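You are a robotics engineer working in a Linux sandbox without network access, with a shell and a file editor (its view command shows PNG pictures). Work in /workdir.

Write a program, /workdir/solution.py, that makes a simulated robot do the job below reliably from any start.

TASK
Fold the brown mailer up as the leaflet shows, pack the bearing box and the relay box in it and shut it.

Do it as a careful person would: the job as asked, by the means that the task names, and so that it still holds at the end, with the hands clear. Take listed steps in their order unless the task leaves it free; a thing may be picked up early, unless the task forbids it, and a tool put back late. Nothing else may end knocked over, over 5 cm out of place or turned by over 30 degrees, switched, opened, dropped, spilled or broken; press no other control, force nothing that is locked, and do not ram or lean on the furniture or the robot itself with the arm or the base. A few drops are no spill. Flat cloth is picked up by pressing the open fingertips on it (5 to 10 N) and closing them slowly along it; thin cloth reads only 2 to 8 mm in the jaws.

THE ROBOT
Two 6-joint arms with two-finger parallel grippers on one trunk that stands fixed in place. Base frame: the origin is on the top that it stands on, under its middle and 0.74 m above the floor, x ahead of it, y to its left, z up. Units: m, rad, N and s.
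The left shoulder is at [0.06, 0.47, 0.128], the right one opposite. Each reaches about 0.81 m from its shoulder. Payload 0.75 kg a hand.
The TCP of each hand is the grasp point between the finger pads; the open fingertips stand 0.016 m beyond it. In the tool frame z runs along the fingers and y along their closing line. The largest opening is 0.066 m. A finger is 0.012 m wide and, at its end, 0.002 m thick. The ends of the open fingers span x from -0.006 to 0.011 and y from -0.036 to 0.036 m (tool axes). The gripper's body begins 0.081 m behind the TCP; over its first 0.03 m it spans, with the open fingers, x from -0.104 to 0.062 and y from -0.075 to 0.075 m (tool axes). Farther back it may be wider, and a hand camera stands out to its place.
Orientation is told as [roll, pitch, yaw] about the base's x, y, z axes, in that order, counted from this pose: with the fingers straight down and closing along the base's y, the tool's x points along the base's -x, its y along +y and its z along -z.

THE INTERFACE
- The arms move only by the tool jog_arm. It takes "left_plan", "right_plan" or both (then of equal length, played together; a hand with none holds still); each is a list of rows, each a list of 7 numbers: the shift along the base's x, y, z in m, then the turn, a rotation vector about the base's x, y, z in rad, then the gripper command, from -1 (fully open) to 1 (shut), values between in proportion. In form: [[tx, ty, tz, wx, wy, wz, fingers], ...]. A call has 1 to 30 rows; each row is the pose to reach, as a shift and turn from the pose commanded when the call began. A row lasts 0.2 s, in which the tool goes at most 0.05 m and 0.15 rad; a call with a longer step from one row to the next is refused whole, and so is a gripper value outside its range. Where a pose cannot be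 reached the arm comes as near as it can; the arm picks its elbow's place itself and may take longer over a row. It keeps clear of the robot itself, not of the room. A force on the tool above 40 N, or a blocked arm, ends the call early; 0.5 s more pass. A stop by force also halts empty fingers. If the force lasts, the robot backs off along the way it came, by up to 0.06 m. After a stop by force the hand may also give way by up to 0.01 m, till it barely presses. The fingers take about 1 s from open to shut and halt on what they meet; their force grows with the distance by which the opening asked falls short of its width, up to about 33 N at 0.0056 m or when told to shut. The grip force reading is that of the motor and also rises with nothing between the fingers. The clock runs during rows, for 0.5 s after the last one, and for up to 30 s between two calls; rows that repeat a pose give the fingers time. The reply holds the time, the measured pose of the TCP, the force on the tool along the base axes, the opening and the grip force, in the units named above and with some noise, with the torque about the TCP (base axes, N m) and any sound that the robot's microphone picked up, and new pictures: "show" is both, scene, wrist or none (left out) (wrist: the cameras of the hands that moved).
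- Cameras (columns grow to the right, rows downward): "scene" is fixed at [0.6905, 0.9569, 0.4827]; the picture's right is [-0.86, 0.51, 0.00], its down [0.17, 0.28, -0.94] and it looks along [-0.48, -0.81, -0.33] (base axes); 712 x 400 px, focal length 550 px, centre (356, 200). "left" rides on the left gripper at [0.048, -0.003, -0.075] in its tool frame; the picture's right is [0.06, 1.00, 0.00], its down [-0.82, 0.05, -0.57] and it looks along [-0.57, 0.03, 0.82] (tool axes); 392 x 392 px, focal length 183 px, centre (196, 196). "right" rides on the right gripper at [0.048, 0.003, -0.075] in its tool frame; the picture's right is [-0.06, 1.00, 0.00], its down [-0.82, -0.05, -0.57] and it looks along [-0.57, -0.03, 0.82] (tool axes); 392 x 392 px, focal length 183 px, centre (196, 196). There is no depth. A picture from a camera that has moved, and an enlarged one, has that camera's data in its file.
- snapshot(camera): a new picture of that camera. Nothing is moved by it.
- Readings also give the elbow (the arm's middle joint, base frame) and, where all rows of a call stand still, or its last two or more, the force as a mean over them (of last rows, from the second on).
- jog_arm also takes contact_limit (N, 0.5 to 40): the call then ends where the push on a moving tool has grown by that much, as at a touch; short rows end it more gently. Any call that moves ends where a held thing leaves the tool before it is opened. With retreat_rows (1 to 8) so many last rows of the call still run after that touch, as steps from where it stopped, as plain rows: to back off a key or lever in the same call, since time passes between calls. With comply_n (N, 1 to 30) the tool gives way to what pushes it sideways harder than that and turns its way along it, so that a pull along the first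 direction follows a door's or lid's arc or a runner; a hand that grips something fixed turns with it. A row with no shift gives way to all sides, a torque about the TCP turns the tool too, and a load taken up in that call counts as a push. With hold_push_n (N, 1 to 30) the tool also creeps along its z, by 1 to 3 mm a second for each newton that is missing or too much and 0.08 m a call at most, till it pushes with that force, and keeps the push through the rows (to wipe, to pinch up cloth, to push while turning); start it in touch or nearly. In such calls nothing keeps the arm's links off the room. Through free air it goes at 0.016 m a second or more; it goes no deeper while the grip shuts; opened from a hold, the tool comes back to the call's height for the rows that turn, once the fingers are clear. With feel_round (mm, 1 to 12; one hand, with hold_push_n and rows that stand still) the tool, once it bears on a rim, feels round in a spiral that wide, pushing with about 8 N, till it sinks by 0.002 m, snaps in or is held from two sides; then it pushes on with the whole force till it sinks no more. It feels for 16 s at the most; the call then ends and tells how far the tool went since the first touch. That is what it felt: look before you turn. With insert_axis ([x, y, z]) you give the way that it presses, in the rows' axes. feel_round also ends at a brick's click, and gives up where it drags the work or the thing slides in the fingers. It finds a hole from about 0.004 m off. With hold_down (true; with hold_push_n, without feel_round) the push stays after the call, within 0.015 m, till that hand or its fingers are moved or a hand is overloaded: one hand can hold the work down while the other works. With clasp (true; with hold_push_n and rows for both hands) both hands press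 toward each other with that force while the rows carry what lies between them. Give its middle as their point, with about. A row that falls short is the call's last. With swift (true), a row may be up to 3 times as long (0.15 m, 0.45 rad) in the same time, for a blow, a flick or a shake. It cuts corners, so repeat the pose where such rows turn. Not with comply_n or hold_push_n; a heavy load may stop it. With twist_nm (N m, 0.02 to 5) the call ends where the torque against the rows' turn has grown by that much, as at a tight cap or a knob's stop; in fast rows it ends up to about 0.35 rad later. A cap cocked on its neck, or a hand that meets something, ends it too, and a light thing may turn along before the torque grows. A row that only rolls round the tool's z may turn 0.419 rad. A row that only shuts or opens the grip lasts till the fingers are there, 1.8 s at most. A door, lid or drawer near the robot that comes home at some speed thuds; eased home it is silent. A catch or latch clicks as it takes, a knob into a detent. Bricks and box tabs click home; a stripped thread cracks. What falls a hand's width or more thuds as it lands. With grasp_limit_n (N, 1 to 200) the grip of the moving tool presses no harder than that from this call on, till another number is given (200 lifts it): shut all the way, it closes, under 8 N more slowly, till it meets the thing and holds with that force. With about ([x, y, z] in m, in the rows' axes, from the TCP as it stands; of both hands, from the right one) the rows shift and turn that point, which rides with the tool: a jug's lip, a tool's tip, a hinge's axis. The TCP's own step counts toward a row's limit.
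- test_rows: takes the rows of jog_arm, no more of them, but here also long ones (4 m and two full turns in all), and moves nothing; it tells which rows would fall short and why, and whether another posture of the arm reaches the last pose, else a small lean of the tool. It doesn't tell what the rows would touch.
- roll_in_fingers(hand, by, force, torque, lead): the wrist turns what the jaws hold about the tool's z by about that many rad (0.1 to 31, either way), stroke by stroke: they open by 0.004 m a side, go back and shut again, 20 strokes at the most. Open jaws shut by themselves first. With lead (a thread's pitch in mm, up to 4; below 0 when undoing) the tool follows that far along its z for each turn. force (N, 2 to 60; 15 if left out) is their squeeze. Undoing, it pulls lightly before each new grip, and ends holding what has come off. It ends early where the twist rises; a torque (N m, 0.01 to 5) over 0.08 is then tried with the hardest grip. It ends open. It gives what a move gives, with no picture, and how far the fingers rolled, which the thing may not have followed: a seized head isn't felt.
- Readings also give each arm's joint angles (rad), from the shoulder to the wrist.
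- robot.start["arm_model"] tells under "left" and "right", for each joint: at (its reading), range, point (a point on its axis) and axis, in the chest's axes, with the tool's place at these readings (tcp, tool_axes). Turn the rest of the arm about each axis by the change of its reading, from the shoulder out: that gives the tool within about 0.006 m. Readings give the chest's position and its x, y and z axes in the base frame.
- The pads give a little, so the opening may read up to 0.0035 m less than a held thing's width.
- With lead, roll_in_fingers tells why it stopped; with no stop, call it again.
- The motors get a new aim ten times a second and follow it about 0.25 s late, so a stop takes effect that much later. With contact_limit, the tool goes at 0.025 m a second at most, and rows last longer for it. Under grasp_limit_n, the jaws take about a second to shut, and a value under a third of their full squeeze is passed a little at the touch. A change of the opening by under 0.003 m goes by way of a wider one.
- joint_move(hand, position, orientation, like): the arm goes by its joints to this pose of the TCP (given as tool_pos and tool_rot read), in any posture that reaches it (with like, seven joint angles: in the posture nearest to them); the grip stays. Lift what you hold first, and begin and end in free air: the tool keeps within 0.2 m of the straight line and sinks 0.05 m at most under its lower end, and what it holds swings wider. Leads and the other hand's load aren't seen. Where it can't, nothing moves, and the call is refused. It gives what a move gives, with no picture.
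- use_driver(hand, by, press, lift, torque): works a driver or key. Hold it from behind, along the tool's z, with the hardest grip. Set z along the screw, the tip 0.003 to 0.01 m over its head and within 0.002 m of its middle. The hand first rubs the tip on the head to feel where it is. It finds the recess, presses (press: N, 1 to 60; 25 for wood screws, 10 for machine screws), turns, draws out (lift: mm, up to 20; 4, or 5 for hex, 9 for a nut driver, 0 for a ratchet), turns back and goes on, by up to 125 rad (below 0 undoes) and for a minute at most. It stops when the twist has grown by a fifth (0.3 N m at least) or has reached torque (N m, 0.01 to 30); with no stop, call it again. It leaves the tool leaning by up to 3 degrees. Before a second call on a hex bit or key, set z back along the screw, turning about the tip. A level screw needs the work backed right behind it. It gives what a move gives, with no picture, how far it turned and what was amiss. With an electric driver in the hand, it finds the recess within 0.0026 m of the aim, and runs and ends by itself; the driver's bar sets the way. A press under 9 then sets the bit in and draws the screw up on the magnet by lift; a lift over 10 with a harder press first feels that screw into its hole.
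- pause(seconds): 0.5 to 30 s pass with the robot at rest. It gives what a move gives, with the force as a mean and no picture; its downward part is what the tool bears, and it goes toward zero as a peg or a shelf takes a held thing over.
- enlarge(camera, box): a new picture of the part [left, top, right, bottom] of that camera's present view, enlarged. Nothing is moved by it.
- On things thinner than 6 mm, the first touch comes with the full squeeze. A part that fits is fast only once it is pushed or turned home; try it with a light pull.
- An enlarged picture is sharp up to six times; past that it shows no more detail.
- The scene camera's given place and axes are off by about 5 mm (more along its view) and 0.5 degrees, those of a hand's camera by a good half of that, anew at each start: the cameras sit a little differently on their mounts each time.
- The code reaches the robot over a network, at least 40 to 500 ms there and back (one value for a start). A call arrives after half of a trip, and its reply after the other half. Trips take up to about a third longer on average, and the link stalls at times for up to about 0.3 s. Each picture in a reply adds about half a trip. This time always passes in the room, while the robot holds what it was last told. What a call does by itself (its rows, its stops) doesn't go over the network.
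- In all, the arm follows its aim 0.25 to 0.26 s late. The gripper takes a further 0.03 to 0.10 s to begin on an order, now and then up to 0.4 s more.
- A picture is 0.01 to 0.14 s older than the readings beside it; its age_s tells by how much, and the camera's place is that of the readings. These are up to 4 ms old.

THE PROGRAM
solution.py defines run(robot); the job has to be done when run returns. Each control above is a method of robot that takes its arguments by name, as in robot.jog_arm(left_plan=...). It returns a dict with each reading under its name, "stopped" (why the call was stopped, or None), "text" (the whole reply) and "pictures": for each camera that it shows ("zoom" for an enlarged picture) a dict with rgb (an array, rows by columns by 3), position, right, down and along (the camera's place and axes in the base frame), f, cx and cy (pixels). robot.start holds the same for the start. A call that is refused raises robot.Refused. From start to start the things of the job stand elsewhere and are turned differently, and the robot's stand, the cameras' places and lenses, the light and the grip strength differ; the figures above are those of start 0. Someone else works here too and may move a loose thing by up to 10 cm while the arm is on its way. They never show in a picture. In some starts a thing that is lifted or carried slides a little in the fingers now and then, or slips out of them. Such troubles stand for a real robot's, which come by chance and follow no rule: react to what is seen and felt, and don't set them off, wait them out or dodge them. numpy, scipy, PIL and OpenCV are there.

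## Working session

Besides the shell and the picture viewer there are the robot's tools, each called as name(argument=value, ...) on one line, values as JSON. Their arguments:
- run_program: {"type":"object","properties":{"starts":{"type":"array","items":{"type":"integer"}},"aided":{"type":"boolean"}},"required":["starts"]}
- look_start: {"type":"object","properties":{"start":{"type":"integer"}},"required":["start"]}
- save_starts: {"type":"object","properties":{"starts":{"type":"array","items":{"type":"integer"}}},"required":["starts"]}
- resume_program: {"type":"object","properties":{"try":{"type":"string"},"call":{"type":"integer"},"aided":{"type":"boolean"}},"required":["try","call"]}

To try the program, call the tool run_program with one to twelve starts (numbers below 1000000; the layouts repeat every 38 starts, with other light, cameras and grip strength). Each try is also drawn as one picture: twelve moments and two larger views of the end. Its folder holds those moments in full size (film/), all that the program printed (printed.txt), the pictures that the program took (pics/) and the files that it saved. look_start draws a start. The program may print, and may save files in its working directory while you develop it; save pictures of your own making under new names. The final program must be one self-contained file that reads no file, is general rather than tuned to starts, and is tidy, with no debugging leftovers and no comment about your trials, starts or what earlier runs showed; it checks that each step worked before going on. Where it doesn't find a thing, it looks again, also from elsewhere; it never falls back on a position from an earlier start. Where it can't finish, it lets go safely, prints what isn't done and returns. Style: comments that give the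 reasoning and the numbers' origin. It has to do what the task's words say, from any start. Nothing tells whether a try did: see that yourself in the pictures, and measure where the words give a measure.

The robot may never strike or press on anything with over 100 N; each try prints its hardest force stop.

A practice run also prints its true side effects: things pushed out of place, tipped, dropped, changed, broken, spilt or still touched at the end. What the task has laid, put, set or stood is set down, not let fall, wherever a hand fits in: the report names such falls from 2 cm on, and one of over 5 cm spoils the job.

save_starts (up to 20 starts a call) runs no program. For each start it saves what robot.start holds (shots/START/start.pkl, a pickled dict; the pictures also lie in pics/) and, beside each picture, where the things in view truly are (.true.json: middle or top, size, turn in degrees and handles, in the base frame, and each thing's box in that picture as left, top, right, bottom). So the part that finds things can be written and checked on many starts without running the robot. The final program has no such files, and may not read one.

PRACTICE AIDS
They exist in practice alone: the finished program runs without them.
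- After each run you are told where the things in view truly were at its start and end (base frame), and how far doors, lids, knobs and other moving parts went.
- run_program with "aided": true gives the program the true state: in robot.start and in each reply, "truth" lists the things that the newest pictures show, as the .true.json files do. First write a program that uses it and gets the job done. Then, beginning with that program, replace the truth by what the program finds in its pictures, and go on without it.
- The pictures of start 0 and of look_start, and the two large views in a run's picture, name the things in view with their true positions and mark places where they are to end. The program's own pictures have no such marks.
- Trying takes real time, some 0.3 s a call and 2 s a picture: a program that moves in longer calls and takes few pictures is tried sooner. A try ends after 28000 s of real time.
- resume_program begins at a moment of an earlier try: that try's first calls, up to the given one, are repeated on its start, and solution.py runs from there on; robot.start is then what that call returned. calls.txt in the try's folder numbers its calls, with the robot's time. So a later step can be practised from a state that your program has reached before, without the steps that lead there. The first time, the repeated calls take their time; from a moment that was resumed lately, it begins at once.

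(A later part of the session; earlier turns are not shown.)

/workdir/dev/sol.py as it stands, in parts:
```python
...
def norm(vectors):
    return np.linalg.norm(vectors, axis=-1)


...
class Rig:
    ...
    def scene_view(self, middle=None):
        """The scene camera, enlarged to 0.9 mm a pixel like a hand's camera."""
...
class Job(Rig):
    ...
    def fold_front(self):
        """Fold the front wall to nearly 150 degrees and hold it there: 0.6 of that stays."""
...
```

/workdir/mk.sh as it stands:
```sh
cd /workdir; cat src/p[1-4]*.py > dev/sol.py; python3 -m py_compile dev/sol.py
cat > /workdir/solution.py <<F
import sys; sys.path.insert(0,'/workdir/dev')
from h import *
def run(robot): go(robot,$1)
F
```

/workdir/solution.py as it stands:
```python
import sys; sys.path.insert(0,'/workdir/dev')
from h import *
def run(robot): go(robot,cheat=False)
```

run_program(starts=[86,87,88,89,90,91,92,93], aided=true)

```text
start 86: the program ran to its end; ended at 922 s after 456 calls; force stops 0; side effects: none; picture: runs/076_start86/film.png
truly, at the start (base frame, m): brown mailer middle [0.227, -0.049, 0.002], turned 66.0 degrees; bearing box middle [0.149, -0.353, 0.008], turned -23.0 degrees; brown mailer inside top [0.224, -0.048, 0.003], turned 66.0 degrees; relay box middle [0.131, 0.211, 0.009], turned 179.0 degrees; brown mailer right front ear middle [0.349, 0.021, 0.002], turned to -0.0 degrees (shut 90.0, open 0.0); brown mailer right outer wall middle [0.277, 0.063, 0.002], turned to -0.0 degrees (shut 90.0, open 0.0); brown mailer right wall top middle [0.291, 0.093, 0.002], turned to 0.0 degrees (shut 90.0, open 0.0); brown mailer right inner wall middle [0.304, 0.123, 0.002], turned to 0.0 degrees (shut 90.0, open 0.0);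 brown mailer front wall middle [0.304, -0.083, 0.002], turned to 0.0 degrees (shut 90.0, open 0.0); brown mailer right back ear middle [0.198, 0.088, 0.002], turned to 0.0 degrees (shut 90.0, open 0.0); brown mailer back wall middle [0.151, -0.015, 0.002], turned to -0.0 degrees (shut 90.0, open 0.0); brown mailer left front ear middle [0.256, -0.186, 0.002], turned to -0.0 degrees (shut 90.0, open 0.0); brown mailer right lid wing middle [0.118, 0.113, 0.002], turned to 0.0 degrees (shut 90.0, open 0.0); brown mailer left outer wall middle [0.178, -0.162, 0.002], turned to -0.0 degrees (shut 90.0, open 0.0); brown mailer lid middle [0.076, 0.018, 0.002], turned to -0.0 degrees (shut 90.0, open 0.0); brown mailer left back ear middle [0.106, -0.12, 0.002], turned to 0.0 degrees (shut 90.0, open 0.0)
truly, at the end (base frame, m): brown mailer right wall top middle [0.213, 0.092, 0.06], turned to 91.6 degrees (shut 90.0, open 0.0); brown mailer left wall top middle [0.2, -0.088, 0.06], turned to 93.0 degrees (shut 90.0, open 0.0); brown mailer right outer wall middle [0.214, 0.095, 0.031], turned to 89.5 degrees (shut 90.0, open 0.0); brown mailer left outer wall middle [0.2, -0.092, 0.031], turned to 89.5 degrees (shut 90.0, open 0.0); brown mailer right lid wing middle [0.21, 0.082, 0.037], turned to 94.8 degrees (shut 90.0, open 0.0); brown mailer left lid wing middle [0.198, -0.078, 0.037], turned to 95.0 degrees (shut 90.0, open 0.0); brown mailer right inner wall middle [0.213, 0.088, 0.031], turned to 87.7 degrees (shut 90.0, open 0.0); brown mailer left inner wall middle [0.2, -0.085, 0.031], turned to 86.3 degrees (shut 90.0, open 0.0); brown mailer lid middle [0.204, 0.002, 0.059], turned to 92.8 degrees (shut 90.0, open 0.0); brown mailer tuck flap middle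 [0.257, -0.002, 0.031], turned to 86.7 degrees (shut 90.0, open 0.0); brown mailer front wall middle [0.26, -0.002, 0.031], turned to 91.2 degrees (shut 90.0, open 0.0); brown mailer back wall middle [0.152, 0.006, 0.031], turned to 89.3 degrees (shut 90.0, open 0.0)
truly, parts that move: brown mailer right front ear turns from 90 (shut) to 0 (open) degrees: -0 at the start, -27.2 to 156.6 on the way, 89.5 at the end; brown mailer right outer wall turns from 90 (shut) to 0 (open) degrees: -0 at the start, -0.2 to 90.5 on the way, 89.5 at the end; brown mailer right wall top turns from 90 (shut) to 0 (open) degrees: 0 at the start, 0 to 97.6 on the way, 91.6 at the end; brown mailer right inner wall turns from 90 (shut) to 0 (open) degrees: 0 at the start, 0 to 109.9 on the way, 87.7 at the end; brown mailer front wall turns from 90 (shut) to 0 (open) degrees: 0 at the start, 0 to 147.7 on the way, 91.2 at the end; brown mailer right back ear turns from 90 (shut) to 0 (open) degrees: 0 at the start, 0 to 172 on the way, 89.5 at the end; brown mailer back wall turns from 90 (shut) to 0 (open) degrees: -0 at the start, -0 to 92.6 on the way, 89.3 at the end; brown mailer left front ear turns from 90 (shut) to 0 (open) degrees: -0 at the start, -27.2 to 158 on the way, 89.5 at the end

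start 87: the program ran to its end; ended at 908 s after 495 calls; force stops 0; side effects: none; picture: runs/076_start87/film.png
truly, at the start (base frame, m): brown mailer middle [0.231, 0.036, 0.002], turned 68.0 degrees; bearing box middle [0.304, -0.328, 0.008], turned 161.0 degrees; brown mailer inside top [0.227, 0.037, 0.003], turned 68.0 degrees; relay box middle [0.202, 0.38, 0.009], turned -18.0 degrees; brown mailer front wall middle [0.308, 0.004, 0.002], turned to 0.0 degrees (shut 90.0, open 0.0); brown mailer left front ear middle [0.265, -0.101, 0.002], turned to -0.0 degrees (shut 90.0, open 0.0); brown mailer right wall top middle [0.289, 0.18, 0.002], turned to 0.0 degrees (shut 90.0, open 0.0); brown mailer right inner wall middle [0.301, 0.21, 0.002], turned to 0.0 degrees (shut 90.0, open 0.0); brown mailer right outer wall middle [0.277, 0.15, 0.002], turned to -0.0 degrees (shut 90.0, open 0.0); brown mailer right back ear middle [0.197, 0.172, 0.002], turned to 0.0 degrees (shut 90.0, open 0.0); brown mailer right front ear middle [0.35, 0.11, 0.002], turned to -0.0 degrees (shut 90.0, open 0.0); brown mailer left outer wall middle [0.185, -0.079, 0.002], turned to -0.0 degrees (shut 90.0, open 0.0); brown mailer left wall top middle [0.173, -0.109, 0.002], turned to 0.0 degrees (shut 90.0, open 0.0); brown mailer left inner wall middle [0.161, -0.139, 0.002], turned to 0.0 degrees (shut 90.0, open 0.0); brown mailer right lid wing middle [0.116, 0.194, 0.002], turned to 0.0 degrees (shut 90.0, open 0.0); brown mailer back wall middle [0.153, 0.067, 0.002], turned to -0.0 degrees (shut 90.0, open 0.0)
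truly, at the end (base frame, m): brown mailer left wall top middle [0.207, -0.094, 0.06], turned to 93.5 degrees (shut 90.0, open 0.0); brown mailer right wall top middle [0.219, 0.086, 0.061], turned to 88.6 degrees (shut 90.0, open 0.0); brown mailer left outer wall middle [0.207, -0.097, 0.031], turned to 89.5 degrees (shut 90.0, open 0.0); brown mailer left lid wing middle [0.205, -0.084, 0.037], turned to 94.3 degrees (shut 90.0, open 0.0); brown mailer left inner wall middle [0.208, -0.09, 0.031], turned to 85.8 degrees (shut 90.0, open 0.0); brown mailer right outer wall middle [0.22, 0.089, 0.031], turned to 89.5 degrees (shut 90.0, open 0.0); brown mailer right lid wing middle [0.216, 0.076, 0.037], turned to 94.7 degrees (shut 90.0, open 0.0); brown mailer right inner wall middle [0.219, 0.082, 0.032], turned to 90.7 degrees (shut 90.0, open 0.0); brown mailer lid middle [0.211, -0.004, 0.059], turned to 92.8 degrees (shut 90.0, open 0.0); brown mailer tuck flap middle [0.264, -0.007, 0.031], turned to 86.6 degrees (shut 90.0, open 0.0); brown mailer front wall middle [0.267, -0.008, 0.031], turned to 91.2 degrees (shut 90.0, open 0.0); brown mailer back wall middle [0.159, 0.0, 0.031], turned to 89.3 degrees (shut 90.0, open 0.0); leaflet middle [-0.173, -0.087, 0.133], turned 89.0 degrees
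truly, parts that move: brown mailer front wall turns from 90 (shut) to 0 (open) degrees: 0 at the start, 0 to 148.3 on the way, 91.2 at the end; brown mailer left front ear turns from 90 (shut) to 0 (open) degrees: -0 at the start, -27.8 to 158.1 on the way, 89.5 at the end; brown mailer right wall top turns from 90 (shut) to 0 (open) degrees: 0 at the start, 0 to 97.9 on the way, 88.6 at the end; brown mailer right inner wall turns from 90 (shut) to 0 (open) degrees: 0 at the start, 0 to 110.2 on the way, 90.7 at the end; brown mailer right outer wall turns from 90 (shut) to 0 (open) degrees: -0 at the start, -0.2 to 90.6 on the way, 89.5 at the end; brown mailer right back ear turns from 90 (shut) to 0 (open) degrees: 0 at the start, 0 to 172 on the way, 89.5 at the end; brown mailer right front ear turns from 90 (shut) to 0 (open) degrees: -0 at the start, -27.8 to 157.6 on the way, 89.5 at the end; brown mailer left outer wall turns from 90 (shut) to 0 (open) degrees: -0 at the start, -0.2 to 91 on the way, 89.5 at the end

start 88: the program ran to its end; ended at 931 s after 469 calls; force stops 0; side effects: none; picture: runs/076_start88/film.png
truly, at the start (base frame, m): brown mailer middle [0.24, -0.014, 0.002], turned 106.0 degrees; bearing box middle [0.084, -0.242, 0.008], turned 87.0 degrees; brown mailer inside top [0.236, -0.015, 0.003], turned 106.0 degrees; relay box middle [0.071, 0.168, 0.009], turned 19.0 degrees; brown mailer left wall top middle [0.284, -0.163, 0.002], turned to 0.0 degrees (shut 90.0, open 0.0); brown mailer left outer wall middle [0.274, -0.132, 0.002], turned to -0.0 degrees (shut 90.0, open 0.0); brown mailer left inner wall middle [0.293, -0.194, 0.002], turned to 0.0 degrees (shut 90.0, open 0.0); brown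 mailer left front ear middle [0.35, -0.099, 0.002], turned to -0.0 degrees (shut 90.0, open 0.0); brown mailer right front ear middle [0.286, 0.119, 0.002], turned to -0.0 degrees (shut 90.0, open 0.0); brown mailer left back ear middle [0.193, -0.146, 0.002], turned to 0.0 degrees (shut 90.0, open 0.0); brown mailer front wall middle [0.319, 0.01, 0.002], turned to 0.0 degrees (shut 90.0, open 0.0); brown mailer right outer wall middle [0.205, 0.104, 0.002], turned to -0.0 degrees (shut 90.0, open 0.0); brown mailer right wall top middle [0.195, 0.136, 0.002], turned to 0.0 degrees (shut 90.0, open 0.0); brown mailer right inner wall middle [0.186, 0.167, 0.002], turned to 0.0 degrees (shut 90.0, open 0.0); brown mailer back wall middle [0.159, -0.037, 0.002], turned to -0.0 degrees (shut 90.0, open 0.0); brown mailer left lid wing middle [0.11, -0.16, 0.002], turned to 0.0 degrees (shut 90.0, open 0.0)
truly, at the end (base frame, m): brown mailer middle [0.206, -0.005, 0.002], turned 86.0 degrees; brown mailer left wall top middle [0.199, -0.095, 0.06], turned to 93.4 degrees (shut 90.0, open 0.0); brown mailer right wall top middle [0.212, 0.085, 0.061], turned to 89.1 degrees (shut 90.0, open 0.0); brown mailer left outer wall middle [0.199, -0.098, 0.031], turned to 89.5 degrees (shut 90.0, open 0.0); brown mailer left lid wing middle [0.198, -0.085, 0.037], turned to 94.8 degrees (shut 90.0, open 0.0); brown mailer left inner wall middle [0.2, -0.091, 0.031], turned to 85.9 degrees (shut 90.0, open 0.0); brown mailer right outer wall middle [0.212, 0.088, 0.031], turned to 89.5 degrees (shut 90.0, open 0.0); brown mailer right lid wing middle [0.209, 0.075, 0.037], turned to 95.0 degrees (shut 90.0, open 0.0); brown mailer right inner wall middle [0.212, 0.081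, 0.032], turned to 90.2 degrees (shut 90.0, open 0.0); brown mailer right front ear middle [0.242, 0.083, 0.029], turned to 89.5 degrees (shut 90.0, open 0.0); brown mailer lid middle [0.204, -0.005, 0.059], turned to 92.4 degrees (shut 90.0, open 0.0); brown mailer tuck flap middle [0.256, -0.008, 0.031], turned to 87.1 degrees (shut 90.0, open 0.0); brown mailer front wall middle [0.259, -0.009, 0.031], turned to 90.7 degrees (shut 90.0, open 0.0); brown mailer back wall middle [0.152, -0.001, 0.031], turned to 89.8 degrees (shut 90.0, open 0.0); leaflet middle [-0.181, -0.055, 0.133], turned 97.0 degrees
truly, parts that move: brown mailer left wall top turns from 90 (shut) to 0 (open) degrees: 0 at the start, 0 to 94.4 on the way, 93.4 at the end; brown mailer left outer wall turns from 90 (shut) to 0 (open) degrees: -0 at the start, -0.2 to 90.6 on the way, 89.5 at the end; brown mailer left inner wall turns from 90 (shut) to 0 (open) degrees: 0 at the start, 0 to 110.7 on the way, 85.9 at the end; brown mailer left front ear turns from 90 (shut) to 0 (open) degrees: -0 at the start, -27.8 to 157.2 on the way, 89.5 at the end; brown mailer right front ear turns from 90 (shut) to 0 (open) degrees: -0 at the start, -27.8 to 156.9 on the way, 89.5 at the end; brown mailer left back ear turns from 90 (shut) to 0 (open) degrees: 0 at the start, 0 to 172 on the way, 89.5 at the end; brown mailer front wall turns from 90 (shut) to 0 (open) degrees: 0 at the start, 0 to 148.2 on the way, 90.7 at the end; brown mailer right outer wall turns from 90 (shut) to 0 (open) degrees: -0 at the start, -0.2 to 90.6 on the way, 89.5 at the end

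start 89: the program ran to its end; ended at 831 s after 445 calls; force stops 0; side effects: none; picture: runs/076_start89/film.png
truly, at the start (base frame, m): brown mailer middle [0.205, -0.042, 0.002], turned 61.0 degrees; bearing box middle [0.098, -0.265, 0.008], turned -46.0 degrees; brown mailer inside top [0.202, -0.04, 0.003], turned 61.0 degrees; relay box middle [0.002, 0.208, 0.009], turned 123.0 degrees; brown mailer right front ear middle [0.332, 0.017, 0.002], turned to -0.0 degrees (shut 90.0, open 0.0); brown mailer right outer wall middle [0.265, 0.065, 0.002], turned to -0.0 degrees (shut 90.0, open 0.0); brown mailer right wall top middle [0.281, 0.094, 0.002], turned to 0.0 degrees (shut 90.0, open 0.0); brown mailer right inner wall middle [0.297, 0.122, 0.002], turned to 0.0 degrees (shut 90.0, open 0.0); brown mailer front wall middle [0.278, -0.083, 0.002], turned to 0.0 degrees (shut 90.0, open 0.0); brown mailer left front ear middle [0.222, -0.181, 0.002], turned to -0.0 degrees (shut 90.0, open 0.0); brown mailer right back ear middle [0.189, 0.097, 0.002], turned to 0.0 degrees (shut 90.0, open 0.0); brown mailer left outer wall middle [0.146, -0.15, 0.002], turned to -0.0 degrees (shut 90.0, open 0.0); brown mailer back wall middle [0.132, -0.001, 0.002], turned to -0.0 degrees (shut 90.0, open 0.0); brown mailer left wall top middle [0.13, -0.178, 0.002], turned to 0.0 degrees (shut 90.0, open 0.0); brown mailer left inner wall middle [0.114, -0.207, 0.002], turned to 0.0 degrees (shut 90.0, open 0.0); brown mailer right lid wing middle [0.111, 0.129, 0.002], turned to 0.0 degrees (shut 90.0, open 0.0)
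truly, at the end (base frame, m): brown mailer middle [0.202, -0.006, 0.002], turned 85.0 degrees; brown mailer left wall top middle [0.195, -0.096, 0.06], turned to 91.7 degrees (shut 90.0, open 0.0); brown mailer right wall top middle [0.21, 0.084, 0.06], turned to 92.5 degrees (shut 90.0, open 0.0); brown mailer left outer wall middle [0.195, -0.099, 0.031], turned to 89.5 degrees (shut 90.0, open 0.0); brown mailer left lid wing middle [0.193, -0.086, 0.037], turned to 94.2 degrees (shut 90.0, open 0.0); brown mailer left inner wall middle [0.196, -0.092, 0.031], turned to 87.6 degrees (shut 90.0, open 0.0); brown mailer right outer wall middle [0.21, 0.087, 0.031], turned to 89.5 degrees (shut 90.0, open 0.0); brown mailer right lid wing middle [0.206, 0.074, 0.037], turned to 94.7 degrees (shut 90.0, open 0.0); brown mailer right inner wall middle [0.209, 0.08, 0.031], turned to 86.8 degrees (shut 90.0, open 0.0); brown mailer lid middle [0.2, -0.006, 0.059], turned to 92.8 degrees (shut 90.0, open 0.0); brown mailer tuck flap middle [0.253, -0.01, 0.031], turned to 86.6 degrees (shut 90.0, open 0.0); brown mailer front wall middle [0.256, -0.01, 0.031], turned to 91.2 degrees (shut 90.0, open 0.0); brown mailer back wall middle [0.148, -0.002, 0.031], turned to 89.3 degrees (shut 90.0, open 0.0); leaflet middle [-0.211, -0.085, 0.133], turned 96.0 degrees
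truly, parts that move: brown mailer right front ear turns from 90 (shut) to 0 (open) degrees: -0 at the start, -32.3 to 157.4 on the way, 89.5 at the end; brown mailer right outer wall turns from 90 (shut) to 0 (open) degrees: -0 at the start, -0.2 to 90.6 on the way, 89.5 at the end; brown mailer right wall top turns from 90 (shut) to 0 (open) degrees: 0 at the start, 0 to 98.2 on the way, 92.5 at the end; brown mailer right inner wall turns from 90 (shut) to 0 (open) degrees: 0 at the start, -0.1 to 109.2 on the way, 86.8 at the end; brown mailer front wall turns from 90 (shut) to 0 (open) degrees: 0 at the start, 0 to 149.5 on the way, 91.2 at the end; brown mailer left front ear turns from 90 (shut) to 0 (open) degrees: -0 at the start, -32.3 to 158.7 on the way, 89.5 at the end; brown mailer right back ear turns from 90 (shut) to 0 (open) degrees: 0 at the start, 0 to 172 on the way, 89.5 at the end; brown mailer left outer wall turns from 90 (shut) to 0 (open) degrees: -0 at the start, -0.2 to 90.6 on the way, 89.5 at the end

start 90: the program ran to its end; ended at 976 s after 521 calls; force stops 0; side effects: none; picture: runs/076_start90/film.png
truly, at the start (base frame, m): brown mailer middle [0.123, 0.017, 0.002], turned -96.0 degrees; bearing box middle [0.25, 0.202, 0.008], turned 54.0 degrees; brown mailer inside top [0.127, 0.017, 0.003], turned -96.0 degrees; relay box middle [0.191, -0.227, 0.009], turned 94.0 degrees; leaflet middle [0.493, -0.061, 0.133], turned -100.0 degrees; brown mailer right lid wing middle [0.278, -0.102, 0.002], turned to 0.0 degrees (shut 90.0, open 0.0); brown mailer tuck flap middle [0.366, -0.007, 0.002], turned to -0.0 degrees (shut 90.0, open 0.0); brown mailer left lid wing middle [0.299, 0.104, 0.002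], turned to 0.0 degrees (shut 90.0, open 0.0); brown mailer lid middle [0.288, 0.001, 0.002], turned to -0.0 degrees (shut 90.0, open 0.0); brown mailer right back ear middle [0.194, -0.104, 0.002], turned to 0.0 degrees (shut 90.0, open 0.0); brown mailer back wall middle [0.207, 0.009, 0.002], turned to -0.0 degrees (shut 90.0, open 0.0); brown mailer left back ear middle [0.216, 0.122, 0.002], turned to 0.0 degrees (shut 90.0, open 0.0); brown mailer right outer wall middle [0.111, -0.105, 0.002], turned to -0.0 degrees (shut 90.0, open 0.0); brown mailer right wall top middle [0.108, -0.138, 0.002], turned to 0.0 degrees (shut 90.0, open 0.0); brown mailer right inner wall middle [0.105, -0.17, 0.002], turned to 0.0 degrees (shut 90.0, open 0.0); brown mailer left inner wall middle [0.142, 0.204, 0.002], turned to 0.0 degrees (shut 90.0, open 0.0)
truly, at the end (base frame, m): brown mailer middle [0.185, -0.003, 0.002], turned 86.0 degrees; brown mailer right wall top middle [0.191, 0.087, 0.06], turned to 91.7 degrees (shut 90.0, open 0.0); brown mailer left wall top middle [0.178, -0.093, 0.061], turned to 90.5 degrees (shut 90.0, open 0.0); brown mailer right outer wall middle [0.191, 0.09, 0.031], turned to 89.5 degrees (shut 90.0, open 0.0); brown mailer left outer wall middle [0.178, -0.096, 0.031], turned to 89.5 degrees (shut 90.0, open 0.0); brown mailer right lid wing middle [0.188, 0.077, 0.037], turned to 94.8 degrees (shut 90.0, open 0.0); brown mailer left lid wing middle [0.176, -0.083, 0.037], turned to 94.5 degrees (shut 90.0, open 0.0); brown mailer left inner wall middle [0.178, -0.089, 0.032], turned to 88.8 degrees (shut 90.0, open 0.0); brown mailer right inner wall middle [0.191, 0.083, 0.031], turned to 87.7 degrees (shut 90.0, open 0.0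); brown mailer lid middle [0.182, -0.003, 0.059], turned to 92.8 degrees (shut 90.0, open 0.0); brown mailer front wall middle [0.238, -0.007, 0.031], turned to 91.3 degrees (shut 90.0, open 0.0); brown mailer tuck flap middle [0.235, -0.007, 0.031], turned to 86.6 degrees (shut 90.0, open 0.0); brown mailer back wall middle [0.13, 0.001, 0.031], turned to 89.3 degrees (shut 90.0, open 0.0); leaflet middle [0.499, -0.06, 0.133], turned -99.0 degrees; marker pen middle [0.548, -0.39, 0.009], turned -70.0 degrees
truly, parts that move: brown mailer right lid wing turns from 90 (shut) to 0 (open) degrees: 0 at the start, 0 to 172 on the way, 94.8 at the end; brown mailer tuck flap turns from 90 (shut) to 0 (open) degrees: -0 at the start, -0.4 to 104 on the way, 86.6 at the end; brown mailer left lid wing turns from 90 (shut) to 0 (open) degrees: 0 at the start, 0 to 172 on the way, 94.5 at the end; brown mailer lid turns from 90 (shut) to 0 (open) degrees: -0 at the start, -11.2 to 98.2 on the way, 92.8 at the end; brown mailer right back ear turns from 90 (shut) to 0 (open) degrees: 0 at the start, 0 to 172 on the way, 89.5 at the end; brown mailer back wall turns from 90 (shut) to 0 (open) degrees: -0 at the start, -0.1 to 92.6 on the way, 89.3 at the end; brown mailer left back ear turns from 90 (shut) to 0 (open) degrees: 0 at the start, 0 to 172 on the way, 89.5 at the end; brown mailer right outer wall turns from 90 (shut) to 0 (open) degrees: -0 at the start, -0.2 to 90.5 on the way, 89.5 at the end

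start 91: the program ran to its end; ended at 840 s after 447 calls; force stops 0; side effects: none; picture: runs/076_start91/film.png
truly, at the start (base frame, m): brown mailer middle [0.168, -0.023, 0.002], turned 90.0 degrees; bearing box middle [0.031, -0.185, 0.008], turned 96.0 degrees; brown mailer inside top [0.164, -0.023, 0.003], turned 90.0 degrees; relay box middle [0.049, 0.185, 0.009], turned -166.0 degrees; brown mailer right front ear middle [0.25, 0.09, 0.002], turned to -0.0 degrees (shut 90.0, open 0.0); brown mailer left front ear middle [0.249, -0.137, 0.002], turned to -0.0 degrees (shut 90.0, open 0.0); brown mailer front wall middle [0.251, -0.023, 0.002], turned to 0.0 degrees (shut 90.0, open 0.0); brown mailer right outer wall middle [0.168, 0.1, 0.002], turned to -0.0 degrees (shut 90.0, open 0.0); brown mailer right wall top middle [0.168, 0.133, 0.002], turned to 0.0 degrees (shut 90.0, open 0.0); brown mailer right inner wall middle [0.168, 0.165, 0.002], turned to 0.0 degrees (shut 90.0, open 0.0); brown mailer left wall top middle [0.167, -0.179, 0.002], turned to 0.0 degrees (shut 90.0, open 0.0); brown mailer left inner wall middle [0.167, -0.211, 0.002], turned to 0.0 degrees (shut 90.0, open 0.0); brown mailer left outer wall middle [0.167, -0.146, 0.002], turned to -0.0 degrees (shut 90.0, open 0.0); brown mailer right back ear middle [0.086, 0.091, 0.002], turned to 0.0 degrees (shut 90.0, open 0.0); brown mailer back wall middle [0.084, -0.023, 0.002], turned to -0.0 degrees (shut 90.0, open 0.0); brown mailer left back ear middle [0.085, -0.137, 0.002], turned to 0.0 degrees (shut 90.0, open 0.0)
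truly, at the end (base frame, m): brown mailer middle [0.214, -0.002, 0.002], turned 87.0 degrees; brown mailer left wall top middle [0.209, -0.092, 0.06], turned to 93.0 degrees (shut 90.0, open 0.0); brown mailer right wall top middle [0.218, 0.088, 0.06], turned to 92.6 degrees (shut 90.0, open 0.0); brown mailer left outer wall middle [0.209, -0.095, 0.031], turned to 89.5 degrees (shut 90.0, open 0.0); brown mailer right outer wall middle [0.218, 0.092, 0.031], turned to 89.5 degrees (shut 90.0, open 0.0); brown mailer left lid wing middle [0.208, -0.082, 0.037], turned to 94.4 degrees (shut 90.0, open 0.0); brown mailer left inner wall middle [0.209, -0.088, 0.031], turned to 86.3 degrees (shut 90.0, open 0.0); brown mailer right lid wing middle [0.216, 0.078, 0.037], turned to 94.7 degrees (shut 90.0, open 0.0); brown mailer right inner wall middle [0.218, 0.084, 0.031], turned to 86.7 degrees (shut 90.0, open 0.0); brown mailer lid middle [0.212, -0.002, 0.059], turned to 92.2 degrees (shut 90.0, open 0.0); brown mailer tuck flap middle [0.264, -0.004, 0.031], turned to 87.3 degrees (shut 90.0, open 0.0); brown mailer front wall middle [0.267, -0.005, 0.031], turned to 90.6 degrees (shut 90.0, open 0.0); brown mailer back wall middle [0.16, 0.001, 0.031], turned to 89.9 degrees (shut 90.0, open 0.0)
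truly, parts that move: brown mailer right front ear turns from 90 (shut) to 0 (open) degrees: -0 at the start, -27.8 to 157.6 on the way, 89.5 at the end; brown mailer left front ear turns from 90 (shut) to 0 (open) degrees: -0 at the start, -27.8 to 159 on the way, 89.5 at the end; brown mailer front wall turns from 90 (shut) to 0 (open) degrees: 0 at the start, 0 to 148.4 on the way, 90.6 at the end; brown mailer right outer wall turns from 90 (shut) to 0 (open) degrees: -0 at the start, -0.2 to 90.5 on the way, 89.5 at the end; brown mailer right wall top turns from 90 (shut) to 0 (open) degrees: 0 at the start, 0 to 97.9 on the way, 92.6 at the end; brown mailer right inner wall turns from 90 (shut) to 0 (open) degrees: 0 at the start, 0 to 109.6 on the way, 86.7 at the end; brown mailer left wall top turns from 90 (shut) to 0 (open) degrees: 0 at the start, 0 to 95.2 on the way, 93 at the end; brown mailer left inner wall turns from 90 (shut) to 0 (open) degrees: 0 at the start, 0 to 110.6 on the way, 86.3 at the end

start 92: the program ran to its end; ended at 880 s after 456 calls; force stops 1, the hardest at 40 N; side effects: none; picture: runs/076_start92/film.png
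truly, at the start (base frame, m): brown mailer middle [0.236, -0.043, 0.002], turned 66.0 degrees; bearing box middle [0.094, -0.321, 0.008], turned -148.0 degrees; brown mailer inside top [0.233, -0.041, 0.003], turned 66.0 degrees; relay box middle [0.011, 0.209, 0.009], turned -40.0 degrees; brown mailer right front ear middle [0.358, 0.027, 0.002], turned to -0.0 degrees (shut 90.0, open 0.0); brown mailer right outer wall middle [0.287, 0.069, 0.002], turned to -0.0 degrees (shut 90.0, open 0.0); brown mailer right wall top middle [0.301, 0.099, 0.002], turned to 0.0 degrees (shut 90.0, open 0.0); brown mailer right inner wall middle [0.314, 0.128, 0.002], turned to 0.0 degrees (shut 90.0, open 0.0); brown mailer front wall middle [0.312, -0.077, 0.002], turned to 0.0 degrees (shut 90.0, open 0.0); brown mailer right back ear middle [0.209, 0.095, 0.002], turned to 0.0 degrees (shut 90.0, open 0.0); brown mailer back wall middle [0.16, -0.008, 0.002], turned to -0.0 degrees (shut 90.0, open 0.0); brown mailer left front ear middle [0.264, -0.18, 0.002], turned to -0.0 degrees (shut 90.0, open 0.0); brown mailer right lid wing middle [0.128, 0.12, 0.002], turned to 0.0 degrees (shut 90.0, open 0.0); brown mailer left outer wall middle [0.185, -0.155, 0.002], turned to -0.0 degrees (shut 90.0, open 0.0); brown mailer lid middle [0.086, 0.026, 0.002], turned to -0.0 degrees (shut 90.0, open 0.0); brown mailer left back ear middle [0.115, -0.112, 0.002], turned to 0.0 degrees (shut 90.0, open 0.0)
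truly, at the end (base frame, m): brown mailer left wall top middle [0.201, -0.091, 0.061], turned to 88.5 degrees (shut 90.0, open 0.0); brown mailer right wall top middle [0.218, 0.089, 0.06], turned to 91.4 degrees (shut 90.0, open 0.0); brown mailer right outer wall middle [0.218, 0.092, 0.031], turned to 89.5 degrees (shut 90.0, open 0.0); brown mailer left outer wall middle [0.2, -0.094, 0.031], turned to 89.5 degrees (shut 90.0, open 0.0); brown mailer left lid wing middle [0.199, -0.081, 0.037], turned to 94.8 degrees (shut 90.0, open 0.0); brown mailer right lid wing middle [0.214, 0.079, 0.037], turned to 94.5 degrees (shut 90.0, open 0.0); brown mailer left inner wall middle [0.201, -0.087, 0.032], turned to 90.8 degrees (shut 90.0, open 0.0); brown mailer right inner wall middle [0.217, 0.085, 0.031], turned to 87.9 degrees (shut 90.0, open 0.0); brown mailer lid middle [0.207, -0.001, 0.059], turned to 92.8 degrees (shut 90.0, open 0.0); brown mailer tuck flap middle [0.259, -0.006, 0.031], turned to 86.6 degrees (shut 90.0, open 0.0); brown mailer front wall middle [0.262, -0.006, 0.031], turned to 91.3 degrees (shut 90.0, open 0.0); brown mailer back wall middle [0.155, 0.004, 0.031], turned to 89.3 degrees (shut 90.0, open 0.0); leaflet middle [-0.211, -0.092, 0.133], turned 97.0 degrees
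truly, parts that move: brown mailer right front ear turns from 90 (shut) to 0 (open) degrees: -0 at the start, -23.9 to 157.2 on the way, 89.5 at the end; brown mailer right outer wall turns from 90 (shut) to 0 (open) degrees: -0 at the start, -0.2 to 90.6 on the way, 89.5 at the end; brown mailer right wall top turns from 90 (shut) to 0 (open) degrees: 0 at the start, 0 to 97.7 on the way, 91.4 at the end; brown mailer right inner wall turns from 90 (shut) to 0 (open) degrees: 0 at the start, 0 to 109.3 on the way, 87.9 at the end; brown mailer front wall turns from 90 (shut) to 0 (open) degrees: 0 at the start, 0 to 146.7 on the way, 91.3 at the end; brown mailer right back ear turns from 90 (shut) to 0 (open) degrees: 0 at the start, 0 to 172 on the way, 89.5 at the end; brown mailer back wall turns from 90 (shut) to 0 (open) degrees: -0 at the start, -0.1 to 92.5 on the way, 89.3 at the end; brown mailer left front ear turns from 90 (shut) to 0 (open) degrees: -0 at the start, -23.9 to 158.9 on the way, 89.5 at the end

start 93: the program ran to its end; ended at 832 s after 443 calls; force stops 0; side effects: none; picture: runs/076_start93/film.png
truly, at the start (base frame, m): brown mailer middle [0.244, -0.031, 0.002], turned 78.0 degrees; bearing box middle [0.063, -0.206, 0.008], turned 8.0 degrees; brown mailer inside top [0.24, -0.03, 0.003], turned 78.0 degrees; relay box middle [0.13, 0.192, 0.009], turned 175.0 degrees; brown mailer right front ear middle [0.347, 0.064, 0.002], turned to -0.0 degrees (shut 90.0, open 0.0); brown mailer right outer wall middle [0.269, 0.089, 0.002], turned to -0.0 degrees (shut 90.0, open 0.0); brown mailer right wall top middle [0.275, 0.121, 0.002], turned to 0.0 degrees (shut 90.0, open 0.0); brown mailer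 right inner wall middle [0.282, 0.153, 0.002], turned to 0.0 degrees (shut 90.0, open 0.0); brown mailer front wall middle [0.325, -0.048, 0.002], turned to 0.0 degrees (shut 90.0, open 0.0); brown mailer left front ear middle [0.301, -0.159, 0.002], turned to -0.0 degrees (shut 90.0, open 0.0); brown mailer right back ear middle [0.186, 0.097, 0.002], turned to 0.0 degrees (shut 90.0, open 0.0); brown mailer left inner wall middle [0.206, -0.216, 0.002], turned to 0.0 degrees (shut 90.0, open 0.0); brown mailer back wall middle [0.162, -0.014, 0.002], turned to -0.0 degrees (shut 90.0, open 0.0); brown mailer left wall top middle [0.212, -0.184, 0.002], turned to 0.0 degrees (shut 90.0, open 0.0); brown mailer left outer wall middle [0.219, -0.152, 0.002], turned to -0.0 degrees (shut 90.0, open 0.0); brown mailer right lid wing middle [0.102, 0.104, 0.002], turned to 0.0 degrees (shut 90.0, open 0.0)
truly, at the end (base frame, m): brown mailer middle [0.211, -0.002, 0.002], turned 87.0 degrees; brown mailer left wall top middle [0.206, -0.092, 0.061], turned to 88.9 degrees (shut 90.0, open 0.0); brown mailer right wall top middle [0.216, 0.088, 0.06], turned to 92.5 degrees (shut 90.0, open 0.0); brown mailer left outer wall middle [0.206, -0.095, 0.031], turned to 89.5 degrees (shut 90.0, open 0.0); brown mailer right outer wall middle [0.216, 0.091, 0.031], turned to 89.5 degrees (shut 90.0, open 0.0); brown mailer left lid wing middle [0.204, -0.082, 0.037], turned to 94.7 degrees (shut 90.0, open 0.0); brown mailer right lid wing middle [0.213, 0.078, 0.037], turned to 94.5 degrees (shut 90.0, open 0.0); brown mailer left inner wall middle [0.206, -0.088, 0.032], turned to 90.4 degrees (shut 90.0, open 0.0); brown mailer right inner wall middle [0.216, 0.084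, 0.031], turned to 86.8 degrees (shut 90.0, open 0.0); brown mailer right front ear middle [0.246, 0.086, 0.029], turned to 89.5 degrees (shut 90.0, open 0.0); brown mailer lid middle [0.209, -0.002, 0.059], turned to 92.7 degrees (shut 90.0, open 0.0); brown mailer tuck flap middle [0.262, -0.005, 0.031], turned to 86.7 degrees (shut 90.0, open 0.0); brown mailer front wall middle [0.265, -0.005, 0.031], turned to 91.2 degrees (shut 90.0, open 0.0); brown mailer back wall middle [0.157, 0.001, 0.031], turned to 89.4 degrees (shut 90.0, open 0.0); leaflet middle [-0.199, 0.064, 0.133], turned 86.0 degrees
truly, parts that move: brown mailer right front ear turns from 90 (shut) to 0 (open) degrees: -0 at the start, -27.8 to 157.9 on the way, 89.5 at the end; brown mailer right outer wall turns from 90 (shut) to 0 (open) degrees: -0 at the start, -0.2 to 90.5 on the way, 89.5 at the end; brown mailer right wall top turns from 90 (shut) to 0 (open) degrees: 0 at the start, 0 to 98.1 on the way, 92.5 at the end; brown mailer right inner wall turns from 90 (shut) to 0 (open) degrees: 0 at the start, 0 to 101.5 on the way, 86.8 at the end; brown mailer front wall turns from 90 (shut) to 0 (open) degrees: 0 at the start, 0 to 148.3 on the way, 91.2 at the end; brown mailer left front ear turns from 90 (shut) to 0 (open) degrees: -0 at the start, -27.8 to 158.8 on the way, 89.5 at the end; brown mailer right back ear turns from 90 (shut) to 0 (open) degrees: 0 at the start, 0 to 172 on the way, 89.5 at the end; brown mailer left inner wall turns from 90 (shut) to 0 (open) degrees: 0 at the start, 0 to 109.3 on the way, 90.4 at the end
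```

```bash
cd /workdir; cp dev/sol.py dev/sol_076.py; python3 dev/scan.py 076 | cut -c1-200 | head -30; grep -h '!!\|posture' runs/076*/out.txt | cut -c1-260; grep -B3 -A6 "F\[[^]]*\].*!!" runs/076_start92/log.txt | grep -v "lock_tabs" | cut -c1-170 | head -24; cat > dev/fmax.py <<'E'
import re,glob,sys,collections
import numpy as np
D=collections.defaultdict(list)
for f in sorted(sum([glob.glob('/workdir/runs/%s_start*/log.txt'%r) for r in sys.argv[1:]],[])):
    for l in open(f):
        for F in re.findall(r'F\[([^\]]*)\]',l):
            D[re.sub(r':\d+','',l.split()[1])].append(np.linalg.norm(np.array(F.split(),int)))
for k,v in D.items():
    if max(v)>29: print(k,np.sort(v)[-8:].round().astype(int))
E
python3 dev/fmax.py 075 076; for r in runs/076*; do grep "^item" $r/log.txt | grep "0.01[12]\]" | tail -n 4 | cut -c10-24,44-100 | tr '\n' ' '; echo; done
```

```text
076_start86 looks 23553642271112 | look@436 s13 q0.56 e(-1.5 3.8 -0.9)
076_start87 looks 326535424a1112 | look@207 s5 q0.59 e(-3.0 2.8 -0.4); 358 slide:989 dM(-4 14 -1) t0
076_start88 looks 32653642271112 | 
076_start89 looks 22553642271112 | 
076_start90 looks 75553642271112 | look@269 s5 q0.61 e(-0.2 3.8 -0.1)
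076_start91 looks 22553642271112 | 
076_start92 looks 23553642271112 | look@330 s9 q0.38 e(-0.5 -0.1 1.4); look@364 s10 q0.50 e(-1.2 0.6 1.6); look@436 s13 q0.54 e(-1.9 3.3 0.8)
076_start93 looks 22553542271112 | look@191 s5 q0.60 e(-0.7 3.8 1.3); look@423 s13 q0.52 e(-1.1 3.3 0.6)
ok0@24 ok1@52   !! 84 scoop_front:1214/against_holder:1206 ['stopped in row 7 (left hand): the force on the tool passed its limit at 40 N (the readings']
81 scoop_front:1211/press:797 -[61 27  3] e[0 0 0] F[-11  -4  25] w0 | 
82 fold_front:1177/scoop_front:1212 +[  31 -122   39] e[-1  0  2] F[13 15  0] w36 | 
83 fold_front:1177/scoop_front:1213 +[  33 -122    5] e[ 1  0 -2] F[8 6 2] w36 | 
84 scoop_front:1214/against_holder:1206 +[ 35 -95  11] e[  3 -21 -25] F[12 12  2] w39 -[62 27  3] e[0 0 0] F[3 2 2] w0 | front=18 !!
85 scoop_front:1217/against_holder:1206 +[ 28 -80  39] e[-4 -6  3] F[-2 -1 -4] w3 -[63 27  3] e[2 0 0] F[ 3  1 10] w0 | front=56 dM(-3 -2 -1) t0
86 scoop_front:1219/lift:802 -[59 23 39] e[-4 -4  6] F[-1 -1 -9] w0 |  dM(-1 -0 0) t1
87 fold_front:1177/scoop_front:1220 -[166  13 105] e[-4 -2  5] F[-10  -4  -1] w0 |  dM(0 0 0) t1
88 fold_front:1182 +[ 28 -24  29] e[-4 -4  5] F[ 6  0 16] w2 | fear+=-10 front=142 fear-=-10 dM(-4 -4 1) t0
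89 fold_front:1185/wait:700 | fear+=-24 front=147 fear-=-24
90 fold_front:1186 +[ 29 -60  97] e[-3 -6  6] F[ 0  0 -8] w30 | fear+=-11 front=88 fear-=-11 dM(1 -2 0) t0
--
231 roll_side:1368/roll_over:1387 +[101   9  76] e[ 1 -1  1] F[9 4 1] w32 | outer+=85 inner+=18 dM(-1 -1 -1) t1
232 roll_side:1368/roll_over:1393 +[66  8 50] e[ 0 -2  5] F[12  4  1] w32 | fear+=92 outer+=88 top+=97 inner+=31 bear+=91 bear-=94 dM(-6 -4 -3) t0
233 roll_side:1368/roll_over:1395 +[68 11 19] e[-3  1  5] F[9 4 2] w30 | fear+=89 inner+=63
238 left_side:1424/roll_side:1369 +[93 15  5] e[3 0 0] F[-6 -6  7] w26 | 
239 left_side:1424/roll_side:1370 +[91  6 84] e[ 3  3 -1] F[ 0  0 -8] w26 | 
240 look:826/stand_back:821 +[159   2 131] e[0 3 1] F[-12  -6   2] w66 | front=87
look 242 q0.57 0s M(225 -1 88)  err(-0.6 0.8 1.1) top+:89/81 inner+:90/98
243 roll_side:1374/seat_tabs:1413 +[119 -22 110] e[1 3 2] F[11  8 -3] w0 | 
244 seat_tabs:1414/press:786 +[ 88 -23  74] e[0 2 3] F[-3 -2  4] w0 | 
--
270 roll_side:1368/roll_over:1387 -[98 10 77] e[-2  0  2] F[7 5 1] w32 | outer-=85 inner-=20
271 roll_side:1368/roll_over:1393 -[65  7 50] e[-1 -3  5] F[10  5  2] w32 | fear-=96 outer-=91 bear-=95 top-=87 inner-=36
272 roll_side:1368/roll_over:1395 -[69 10 19] e[-2  0  5] F[8 4 1] w30 | fear-=89 outer-=89 bear-=90 top-=95 inner-=65
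pinch_up/press [30 30 31 31 31 31 33 33]
fold_front/pinch_up [26 26 27 27 27 28 28 29]
scoop_front/against_holder [27 27 27 27 28 28 29 31]
fold_front [26 26 26 27 27 27 28 30]
fold_ears/press [27 28 28 29 29 29 30 30]
fold_ears/pinch_up [29 30 30 30 30 31 31 32]
roll_side/lock_tabs [23 24 24 25 26 27 27 33]
seat_tabs/press [28 28 28 28 30 30 30 30]
hold/press [26 26 27 27 28 28 28 30]
slide/press [22 23 25 26 26 27 28 31]
beari m0.7 [2050.2  1.4] -1 [0.203, -0.027, 0.011]  relay m0.7 [2060.6  1.5] -1 [0.204, 0.037, 0.012]  
beari m0.8 [2040.1 -0.3] -1 [0.202, -0.024, 0.011]  relay m0.7 [209-1.   0.2] -0 [0.208, 0.038, 0.012]  relay m1.2 [1950.6  0.7] -2 [0.194, 0.034, 0.012]  relay m0.9 [1840.5  0.4] -1 [0.183, 0.032, 0.012]  
beari m0.9 [2090.6 -1.1] 1 [0.204, -0.033, 0.011]  relay m0.8 [205-1.4 -1.4] 1 [0.202, 0.03, 0.012]  
beari m1.0 [2061.5  1.1] 1 [0.2, -0.033, 0.011]  relay m0.6 [2050.7  0.7] 1 [0.199, 0.03, 0.012]  
beari m1.2 [1791 0.8] 1 [0.179, 0.032, 0.011]  relay m0.9 [177.5 -1.6] 1 [0.177, -0.031, 0.012]  
beari m1.1 [204.9 1.3] -1 [0.211, -0.031, 0.011]  relay m0.7 [2051.5 1.3] -1 [0.211, 0.031, 0.012]  
beari m0.9 [2060.5 -1. ] 1 [0.204, -0.028, 0.011]  relay m0.8 [205-2.6 -0.7] 1 [0.206, 0.033, 0.012]  
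beari m0.6 [204.5 -1.8] 0 [0.206, -0.032, 0.011]  relay m0.7 [204-3.3 -1.2] 1 [0.209, 0.033, 0.012]  
```

```bash
cd /workdir && sed -n '/== 9/,/== 10/p' runs/076_start87/log.txt | tail -n 36 | grep -v "press:\|stand_back" | cut -c1-130; grep -h "scoop_front:1214\|scoop_front:1213" runs/076*/log.txt | cut -d' ' -f3- | cut -c1-110
```

```text
340 shift:994/slide:989 +[236  20  18] e[-4  4 -1] F[ 4  0 -1] w0 | 
341 slide:991/lift:802 +[234  20  57] e[-3  0 -1] F[ 0 -2 -7] w0 | 
342 find:976/sight:961 +[239  17  65] e[-1  0  1] F[-1  0 -7] w66 | 
item 343 relay m0.5 [181.7 244.1] -17 err [2.6 1.4] -1 [0.177, 0.247, 0.009] 
344 pick:1051/sight:961 +[245  24  42] e[ 0 -1 -1] F[-1 -1  5] w66 | 
item 345 relay m0.3 [181.1 244.3] 163 err [2.  1.7] -1 [0.177, 0.247, 0.009] 
346 pack:1027/pick:1055 +[246  27   1] e[ 2  2 -2] F[-3 -2  3] w35 | 
347 pack:1029/put_in:1069 +[159  -5  17] e[-1  0  0] F[ 8  3 -1] w35 | 
348 pack:1029/put_in:1072 +[32  3 27] e[-1  3  2] F[-2 -1  5] w35 | 
349 pack:1029/put_in:1074 +[33  0  6] e[0 0 1] F[-2  0  4] w35 | 
350 pack:1029/put_in:1076 +[35 -2  6] e[ 2 -1  0] F[ 0  0 -1] w45 | 
351 pack:1029/put_in:1077 +[33 -8 94] e[ 0 -2 -1] F[-1  0 -6] w45 | 
352 pack:1030/settle:1086 +[32 -8 97] e[-1 -2  2] F[-9 -3 -1] w66 | 
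look 354 q0.52 0s M(204 -1 90)  err(-0.2 1.3 -0.3) 
item 354 relay m0.7 [209.   33.9] 179 err [-1.   0.2] -0 [0.208, 0.038, 0.012] 
358 settle:1093/slide:989 +[31  7 22] e[-2  4  2] F[-9 -8  9] w0 |  dM(-4 14 -1) t0
359 slide:991/lift:802 +[30  8 58] e[ 0  1 -4] F[-2 -1 -6] w0 | 
360 pack:1030/settle:1086 +[33 -6 92] e[ 0  0 -3] F[-16  -5   0] w66 | 
look 362 q0.54 1s M(190 -3 89)  err(1.0 1.0 -0.1) 
item 362 relay m1.2 [195.4  30.3] -3 err [-0.6  0.7] -2 [0.194, 0.034, 0.012] 
366 settle:1093/slide:989 +[31  5 22] e[-2  2  2] F[-9 -9 11] w0 |  dM(-2 10 1) t0
367 slide:991/lift:802 +[30  6 57] e[ 0  1 -5] F[-1 -1 -7] w0 | 
368 pack:1030/settle:1086 +[32 -6 90] e[-1  0 -5] F[-15  -5   1] w66 | 
look 370 q0.52 0s M(180 -5 90)  err(1.0 1.0 -0.3) 
item 370 relay m0.9 [184.5  28.1] -2 err [-0.5  0.4] -1 [0.183, 0.032, 0.012] 
371 pack:1030/settle:1094 +[161 -31 127] e[ 1 -1 -3] F[-9 -5 -1] w66 | 
373 wait:700 | 
== 10 fold the wings
+[  33 -117    8] e[ 1 -1  1] F[-2 -3  4] w36 | 
+[ 34 -70  31] e[ 2  4 -5] F[12 11 -3] w21 -[62 28  3] e[0 1 0] F[-6  1 26] w0 | front=58
+[  33 -123    7] e[ 1 -2  1] F[-1 -1  4] w36 | 
+[ 35 -73  33] e[ 3  1 -3] F[11  8 -2] w20 -[61 29  3] e[0 1 0] F[-8  1 25] w0 | front=57 dM(1 2 2) t0
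+[  31 -123    6] e[-1  1  0] F[-1 -1  4] w37 | 
+[ 35 -75  34] e[ 3 -1 -3] F[ 9  4 -2] w21 -[60 28  4] e[0 0 0] F[-3  2 27] w0 | front=55
+[  31 -125    7] e[-1 -2  0] F[-2 -2  4] w36 | 
+[ 34 -76  36] e[ 2 -2 -1] F[8 4 1] w21 -[61 29  3] e[0 0 0] F[-6  1 27] w0 | front=56
+[  32 -121    7] e[0 0 0] F[-1 -1  4] w36 | 
+[ 34 -73  34] e[ 2  1 -2] F[6 2 0] w21 -[61 29  3] e[0 0 0] F[-7  0 25] w0 | front=56
+[  30 -123    8] e[-2 -1  2] F[-3 -1  5] w36 | 
+[ 34 -73  35] e[ 2  1 -1] F[7 2 0] w20 -[61 30  3] e[0 1 0] F[-5  1 25] w0 | front=58 dM(0 1 2) t0
+[  33 -122    5] e[ 1  0 -2] F[8 6 2] w36 | 
+[ 35 -95  11] e[  3 -21 -25] F[12 12  2] w39 -[62 27  3] e[0 0 0] F[3 2 2] w0 | front=18 !!
+[  31 -123    7] e[-1  0  1] F[ 0 -1  5] w36 | 
+[ 36 -74  33] e[ 4  0 -3] F[13  8 -1] w21 -[61 30  3] e[0 1 0] F[-9 -1 25] w0 | front=51 dM(1 2 2) t0
```

```bash
cd /workdir && cat > dev/fn1.py <<'E'
from sol import *
def fn(j):
    c0=j.call
    def call(c,**k):
        r=c0(c,**k)
        if r.get('stopped'):
            print(r['text'][:700]); print(j.left.joints.round(2).tolist())
            print(np.array(k['left_plan'])[:8]*1000)
            j.scene_view(); raise SystemError
        return r
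    j.call=call
    try: j.fold_front()
    except SystemError: pass
E
sh mk.sh "src='076_start92',first=2,fn=__import__('fn1').fn"
```

```text
(no output)
```

resume_program(try="076_start92", call=52, aided=true)

```text
start 92: the program ran to its end; ended at 159 s after 39 calls; force stops 0; side effects: none; picture: runs/077_start92/film.png
truly, at the start (base frame, m): brown mailer middle [0.236, -0.043, 0.002], turned 66.0 degrees; bearing box middle [0.094, -0.321, 0.008], turned -148.0 degrees; brown mailer inside top [0.233, -0.041, 0.003], turned 66.0 degrees; relay box middle [0.011, 0.209, 0.009], turned -40.0 degrees; brown mailer right front ear middle [0.358, 0.027, 0.002], turned to -0.0 degrees (shut 90.0, open 0.0); brown mailer right outer wall middle [0.287, 0.069, 0.002], turned to -0.0 degrees (shut 90.0, open 0.0); brown mailer right wall top middle [0.301, 0.099, 0.002], turned to 0.0 degrees (shut 90.0, open 0.0); brown mailer right inner wall middle [0.314, 0.128, 0.002], turned to 0.0 degrees (shut 90.0, open 0.0); brown mailer front wall middle [0.312, -0.077, 0.002], turned to 0.0 degrees (shut 90.0, open 0.0); brown mailer right back ear middle [0.209, 0.095, 0.002], turned to 0.0 degrees (shut 90.0, open 0.0); brown mailer back wall middle [0.16, -0.008, 0.002], turned to -0.0 degrees (shut 90.0, open 0.0); brown mailer left front ear middle [0.264, -0.18, 0.002], turned to -0.0 degrees (shut 90.0, open 0.0); brown mailer right lid wing middle [0.128, 0.12, 0.002], turned to 0.0 degrees (shut 90.0, open 0.0); brown mailer left outer wall middle [0.185, -0.155, 0.002], turned to -0.0 degrees (shut 90.0, open 0.0); brown mailer lid middle [0.086, 0.026, 0.002], turned to -0.0 degrees (shut 90.0, open 0.0); brown mailer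 left back ear middle [0.115, -0.112, 0.002], turned to 0.0 degrees (shut 90.0, open 0.0)
truly, at the end (base frame, m): brown mailer middle [0.245, -0.003, 0.002], turned 86.0 degrees; bearing box middle [0.094, -0.321, 0.008], turned -148.0 degrees; brown mailer inside top [0.241, -0.003, 0.003], turned 86.0 degrees; relay box middle [0.011, 0.209, 0.009], turned -40.0 degrees; brown mailer right wall top middle [0.255, 0.152, 0.002], turned to 0.4 degrees (shut 90.0, open 0.0); brown mailer right inner wall middle [0.257, 0.184, 0.002], turned to -0.0 degrees (shut 90.0, open 0.0); brown mailer left wall top middle [0.235, -0.159, 0.002], turned to 0.7 degrees (shut 90.0, open 0.0); brown mailer left front ear middle [0.299, -0.12, 0.03], turned to -15.0 degrees (shut 90.0, open 0.0); brown mailer right outer wall middle [0.253, 0.119, 0.002], turned to 0.2 degrees (shut 90.0, open 0.0); brown mailer left inner wall middle [0.233, -0.191, 0.002], turned to -0.0 degrees (shut 90.0, open 0.0); brown mailer left outer wall middle [0.238, -0.126, 0.002], turned to 0.1 degrees (shut 90.0, open 0.0); brown mailer right front ear middle [0.313, 0.105, 0.03], turned to -15.0 degrees (shut 90.0, open 0.0); brown mailer right back ear middle [0.171, 0.115, 0.002], turned to 0.2 degrees (shut 90.0, open 0.0); brown mailer left back ear middle [0.156, -0.112, 0.002], turned to 0.8 degrees (shut 90.0, open 0.0); brown mailer right lid wing middle [0.086, 0.111, 0.002], turned to 0.1 degrees (shut 90.0, open 0.0); brown mailer front wall middle [0.3, -0.007, 0.031], turned to 89.1 degrees (shut 90.0, open 0.0)
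truly, parts that move: brown mailer right front ear turns from 90 (shut) to 0 (open) degrees: -0 at the start, -30.8 to 0.1 on the way, -15 at the end; brown mailer right outer wall turns from 90 (shut) to 0 (open) degrees: -0 at the start, -0.1 to 0.2 on the way, 0.2 at the end; brown mailer right wall top turns from 90 (shut) to 0 (open) degrees: 0 at the start, 0 to 0.5 on the way, 0.4 at the end; brown mailer right inner wall turns from 90 (shut) to 0 (open) degrees: 0 at the start, 0 to 0 on the way, -0 at the end; brown mailer front wall turns from 90 (shut) to 0 (open) degrees: 0 at the start, 0 to 149.1 on the way, 89.1 at the end; brown mailer right back ear turns from 90 (shut) to 0 (open) degrees: 0 at the start, 0 to 0.2 on the way, 0.2 at the end; brown mailer back wall turns from 90 (shut) to 0 (open) degrees: -0 at the start, -0.1 to 0.1 on the way, -0 at the end; brown mailer left front ear turns from 90 (shut) to 0 (open) degrees: -0 at the start, -30.8 to 0.1 on the way, -15 at the end
```

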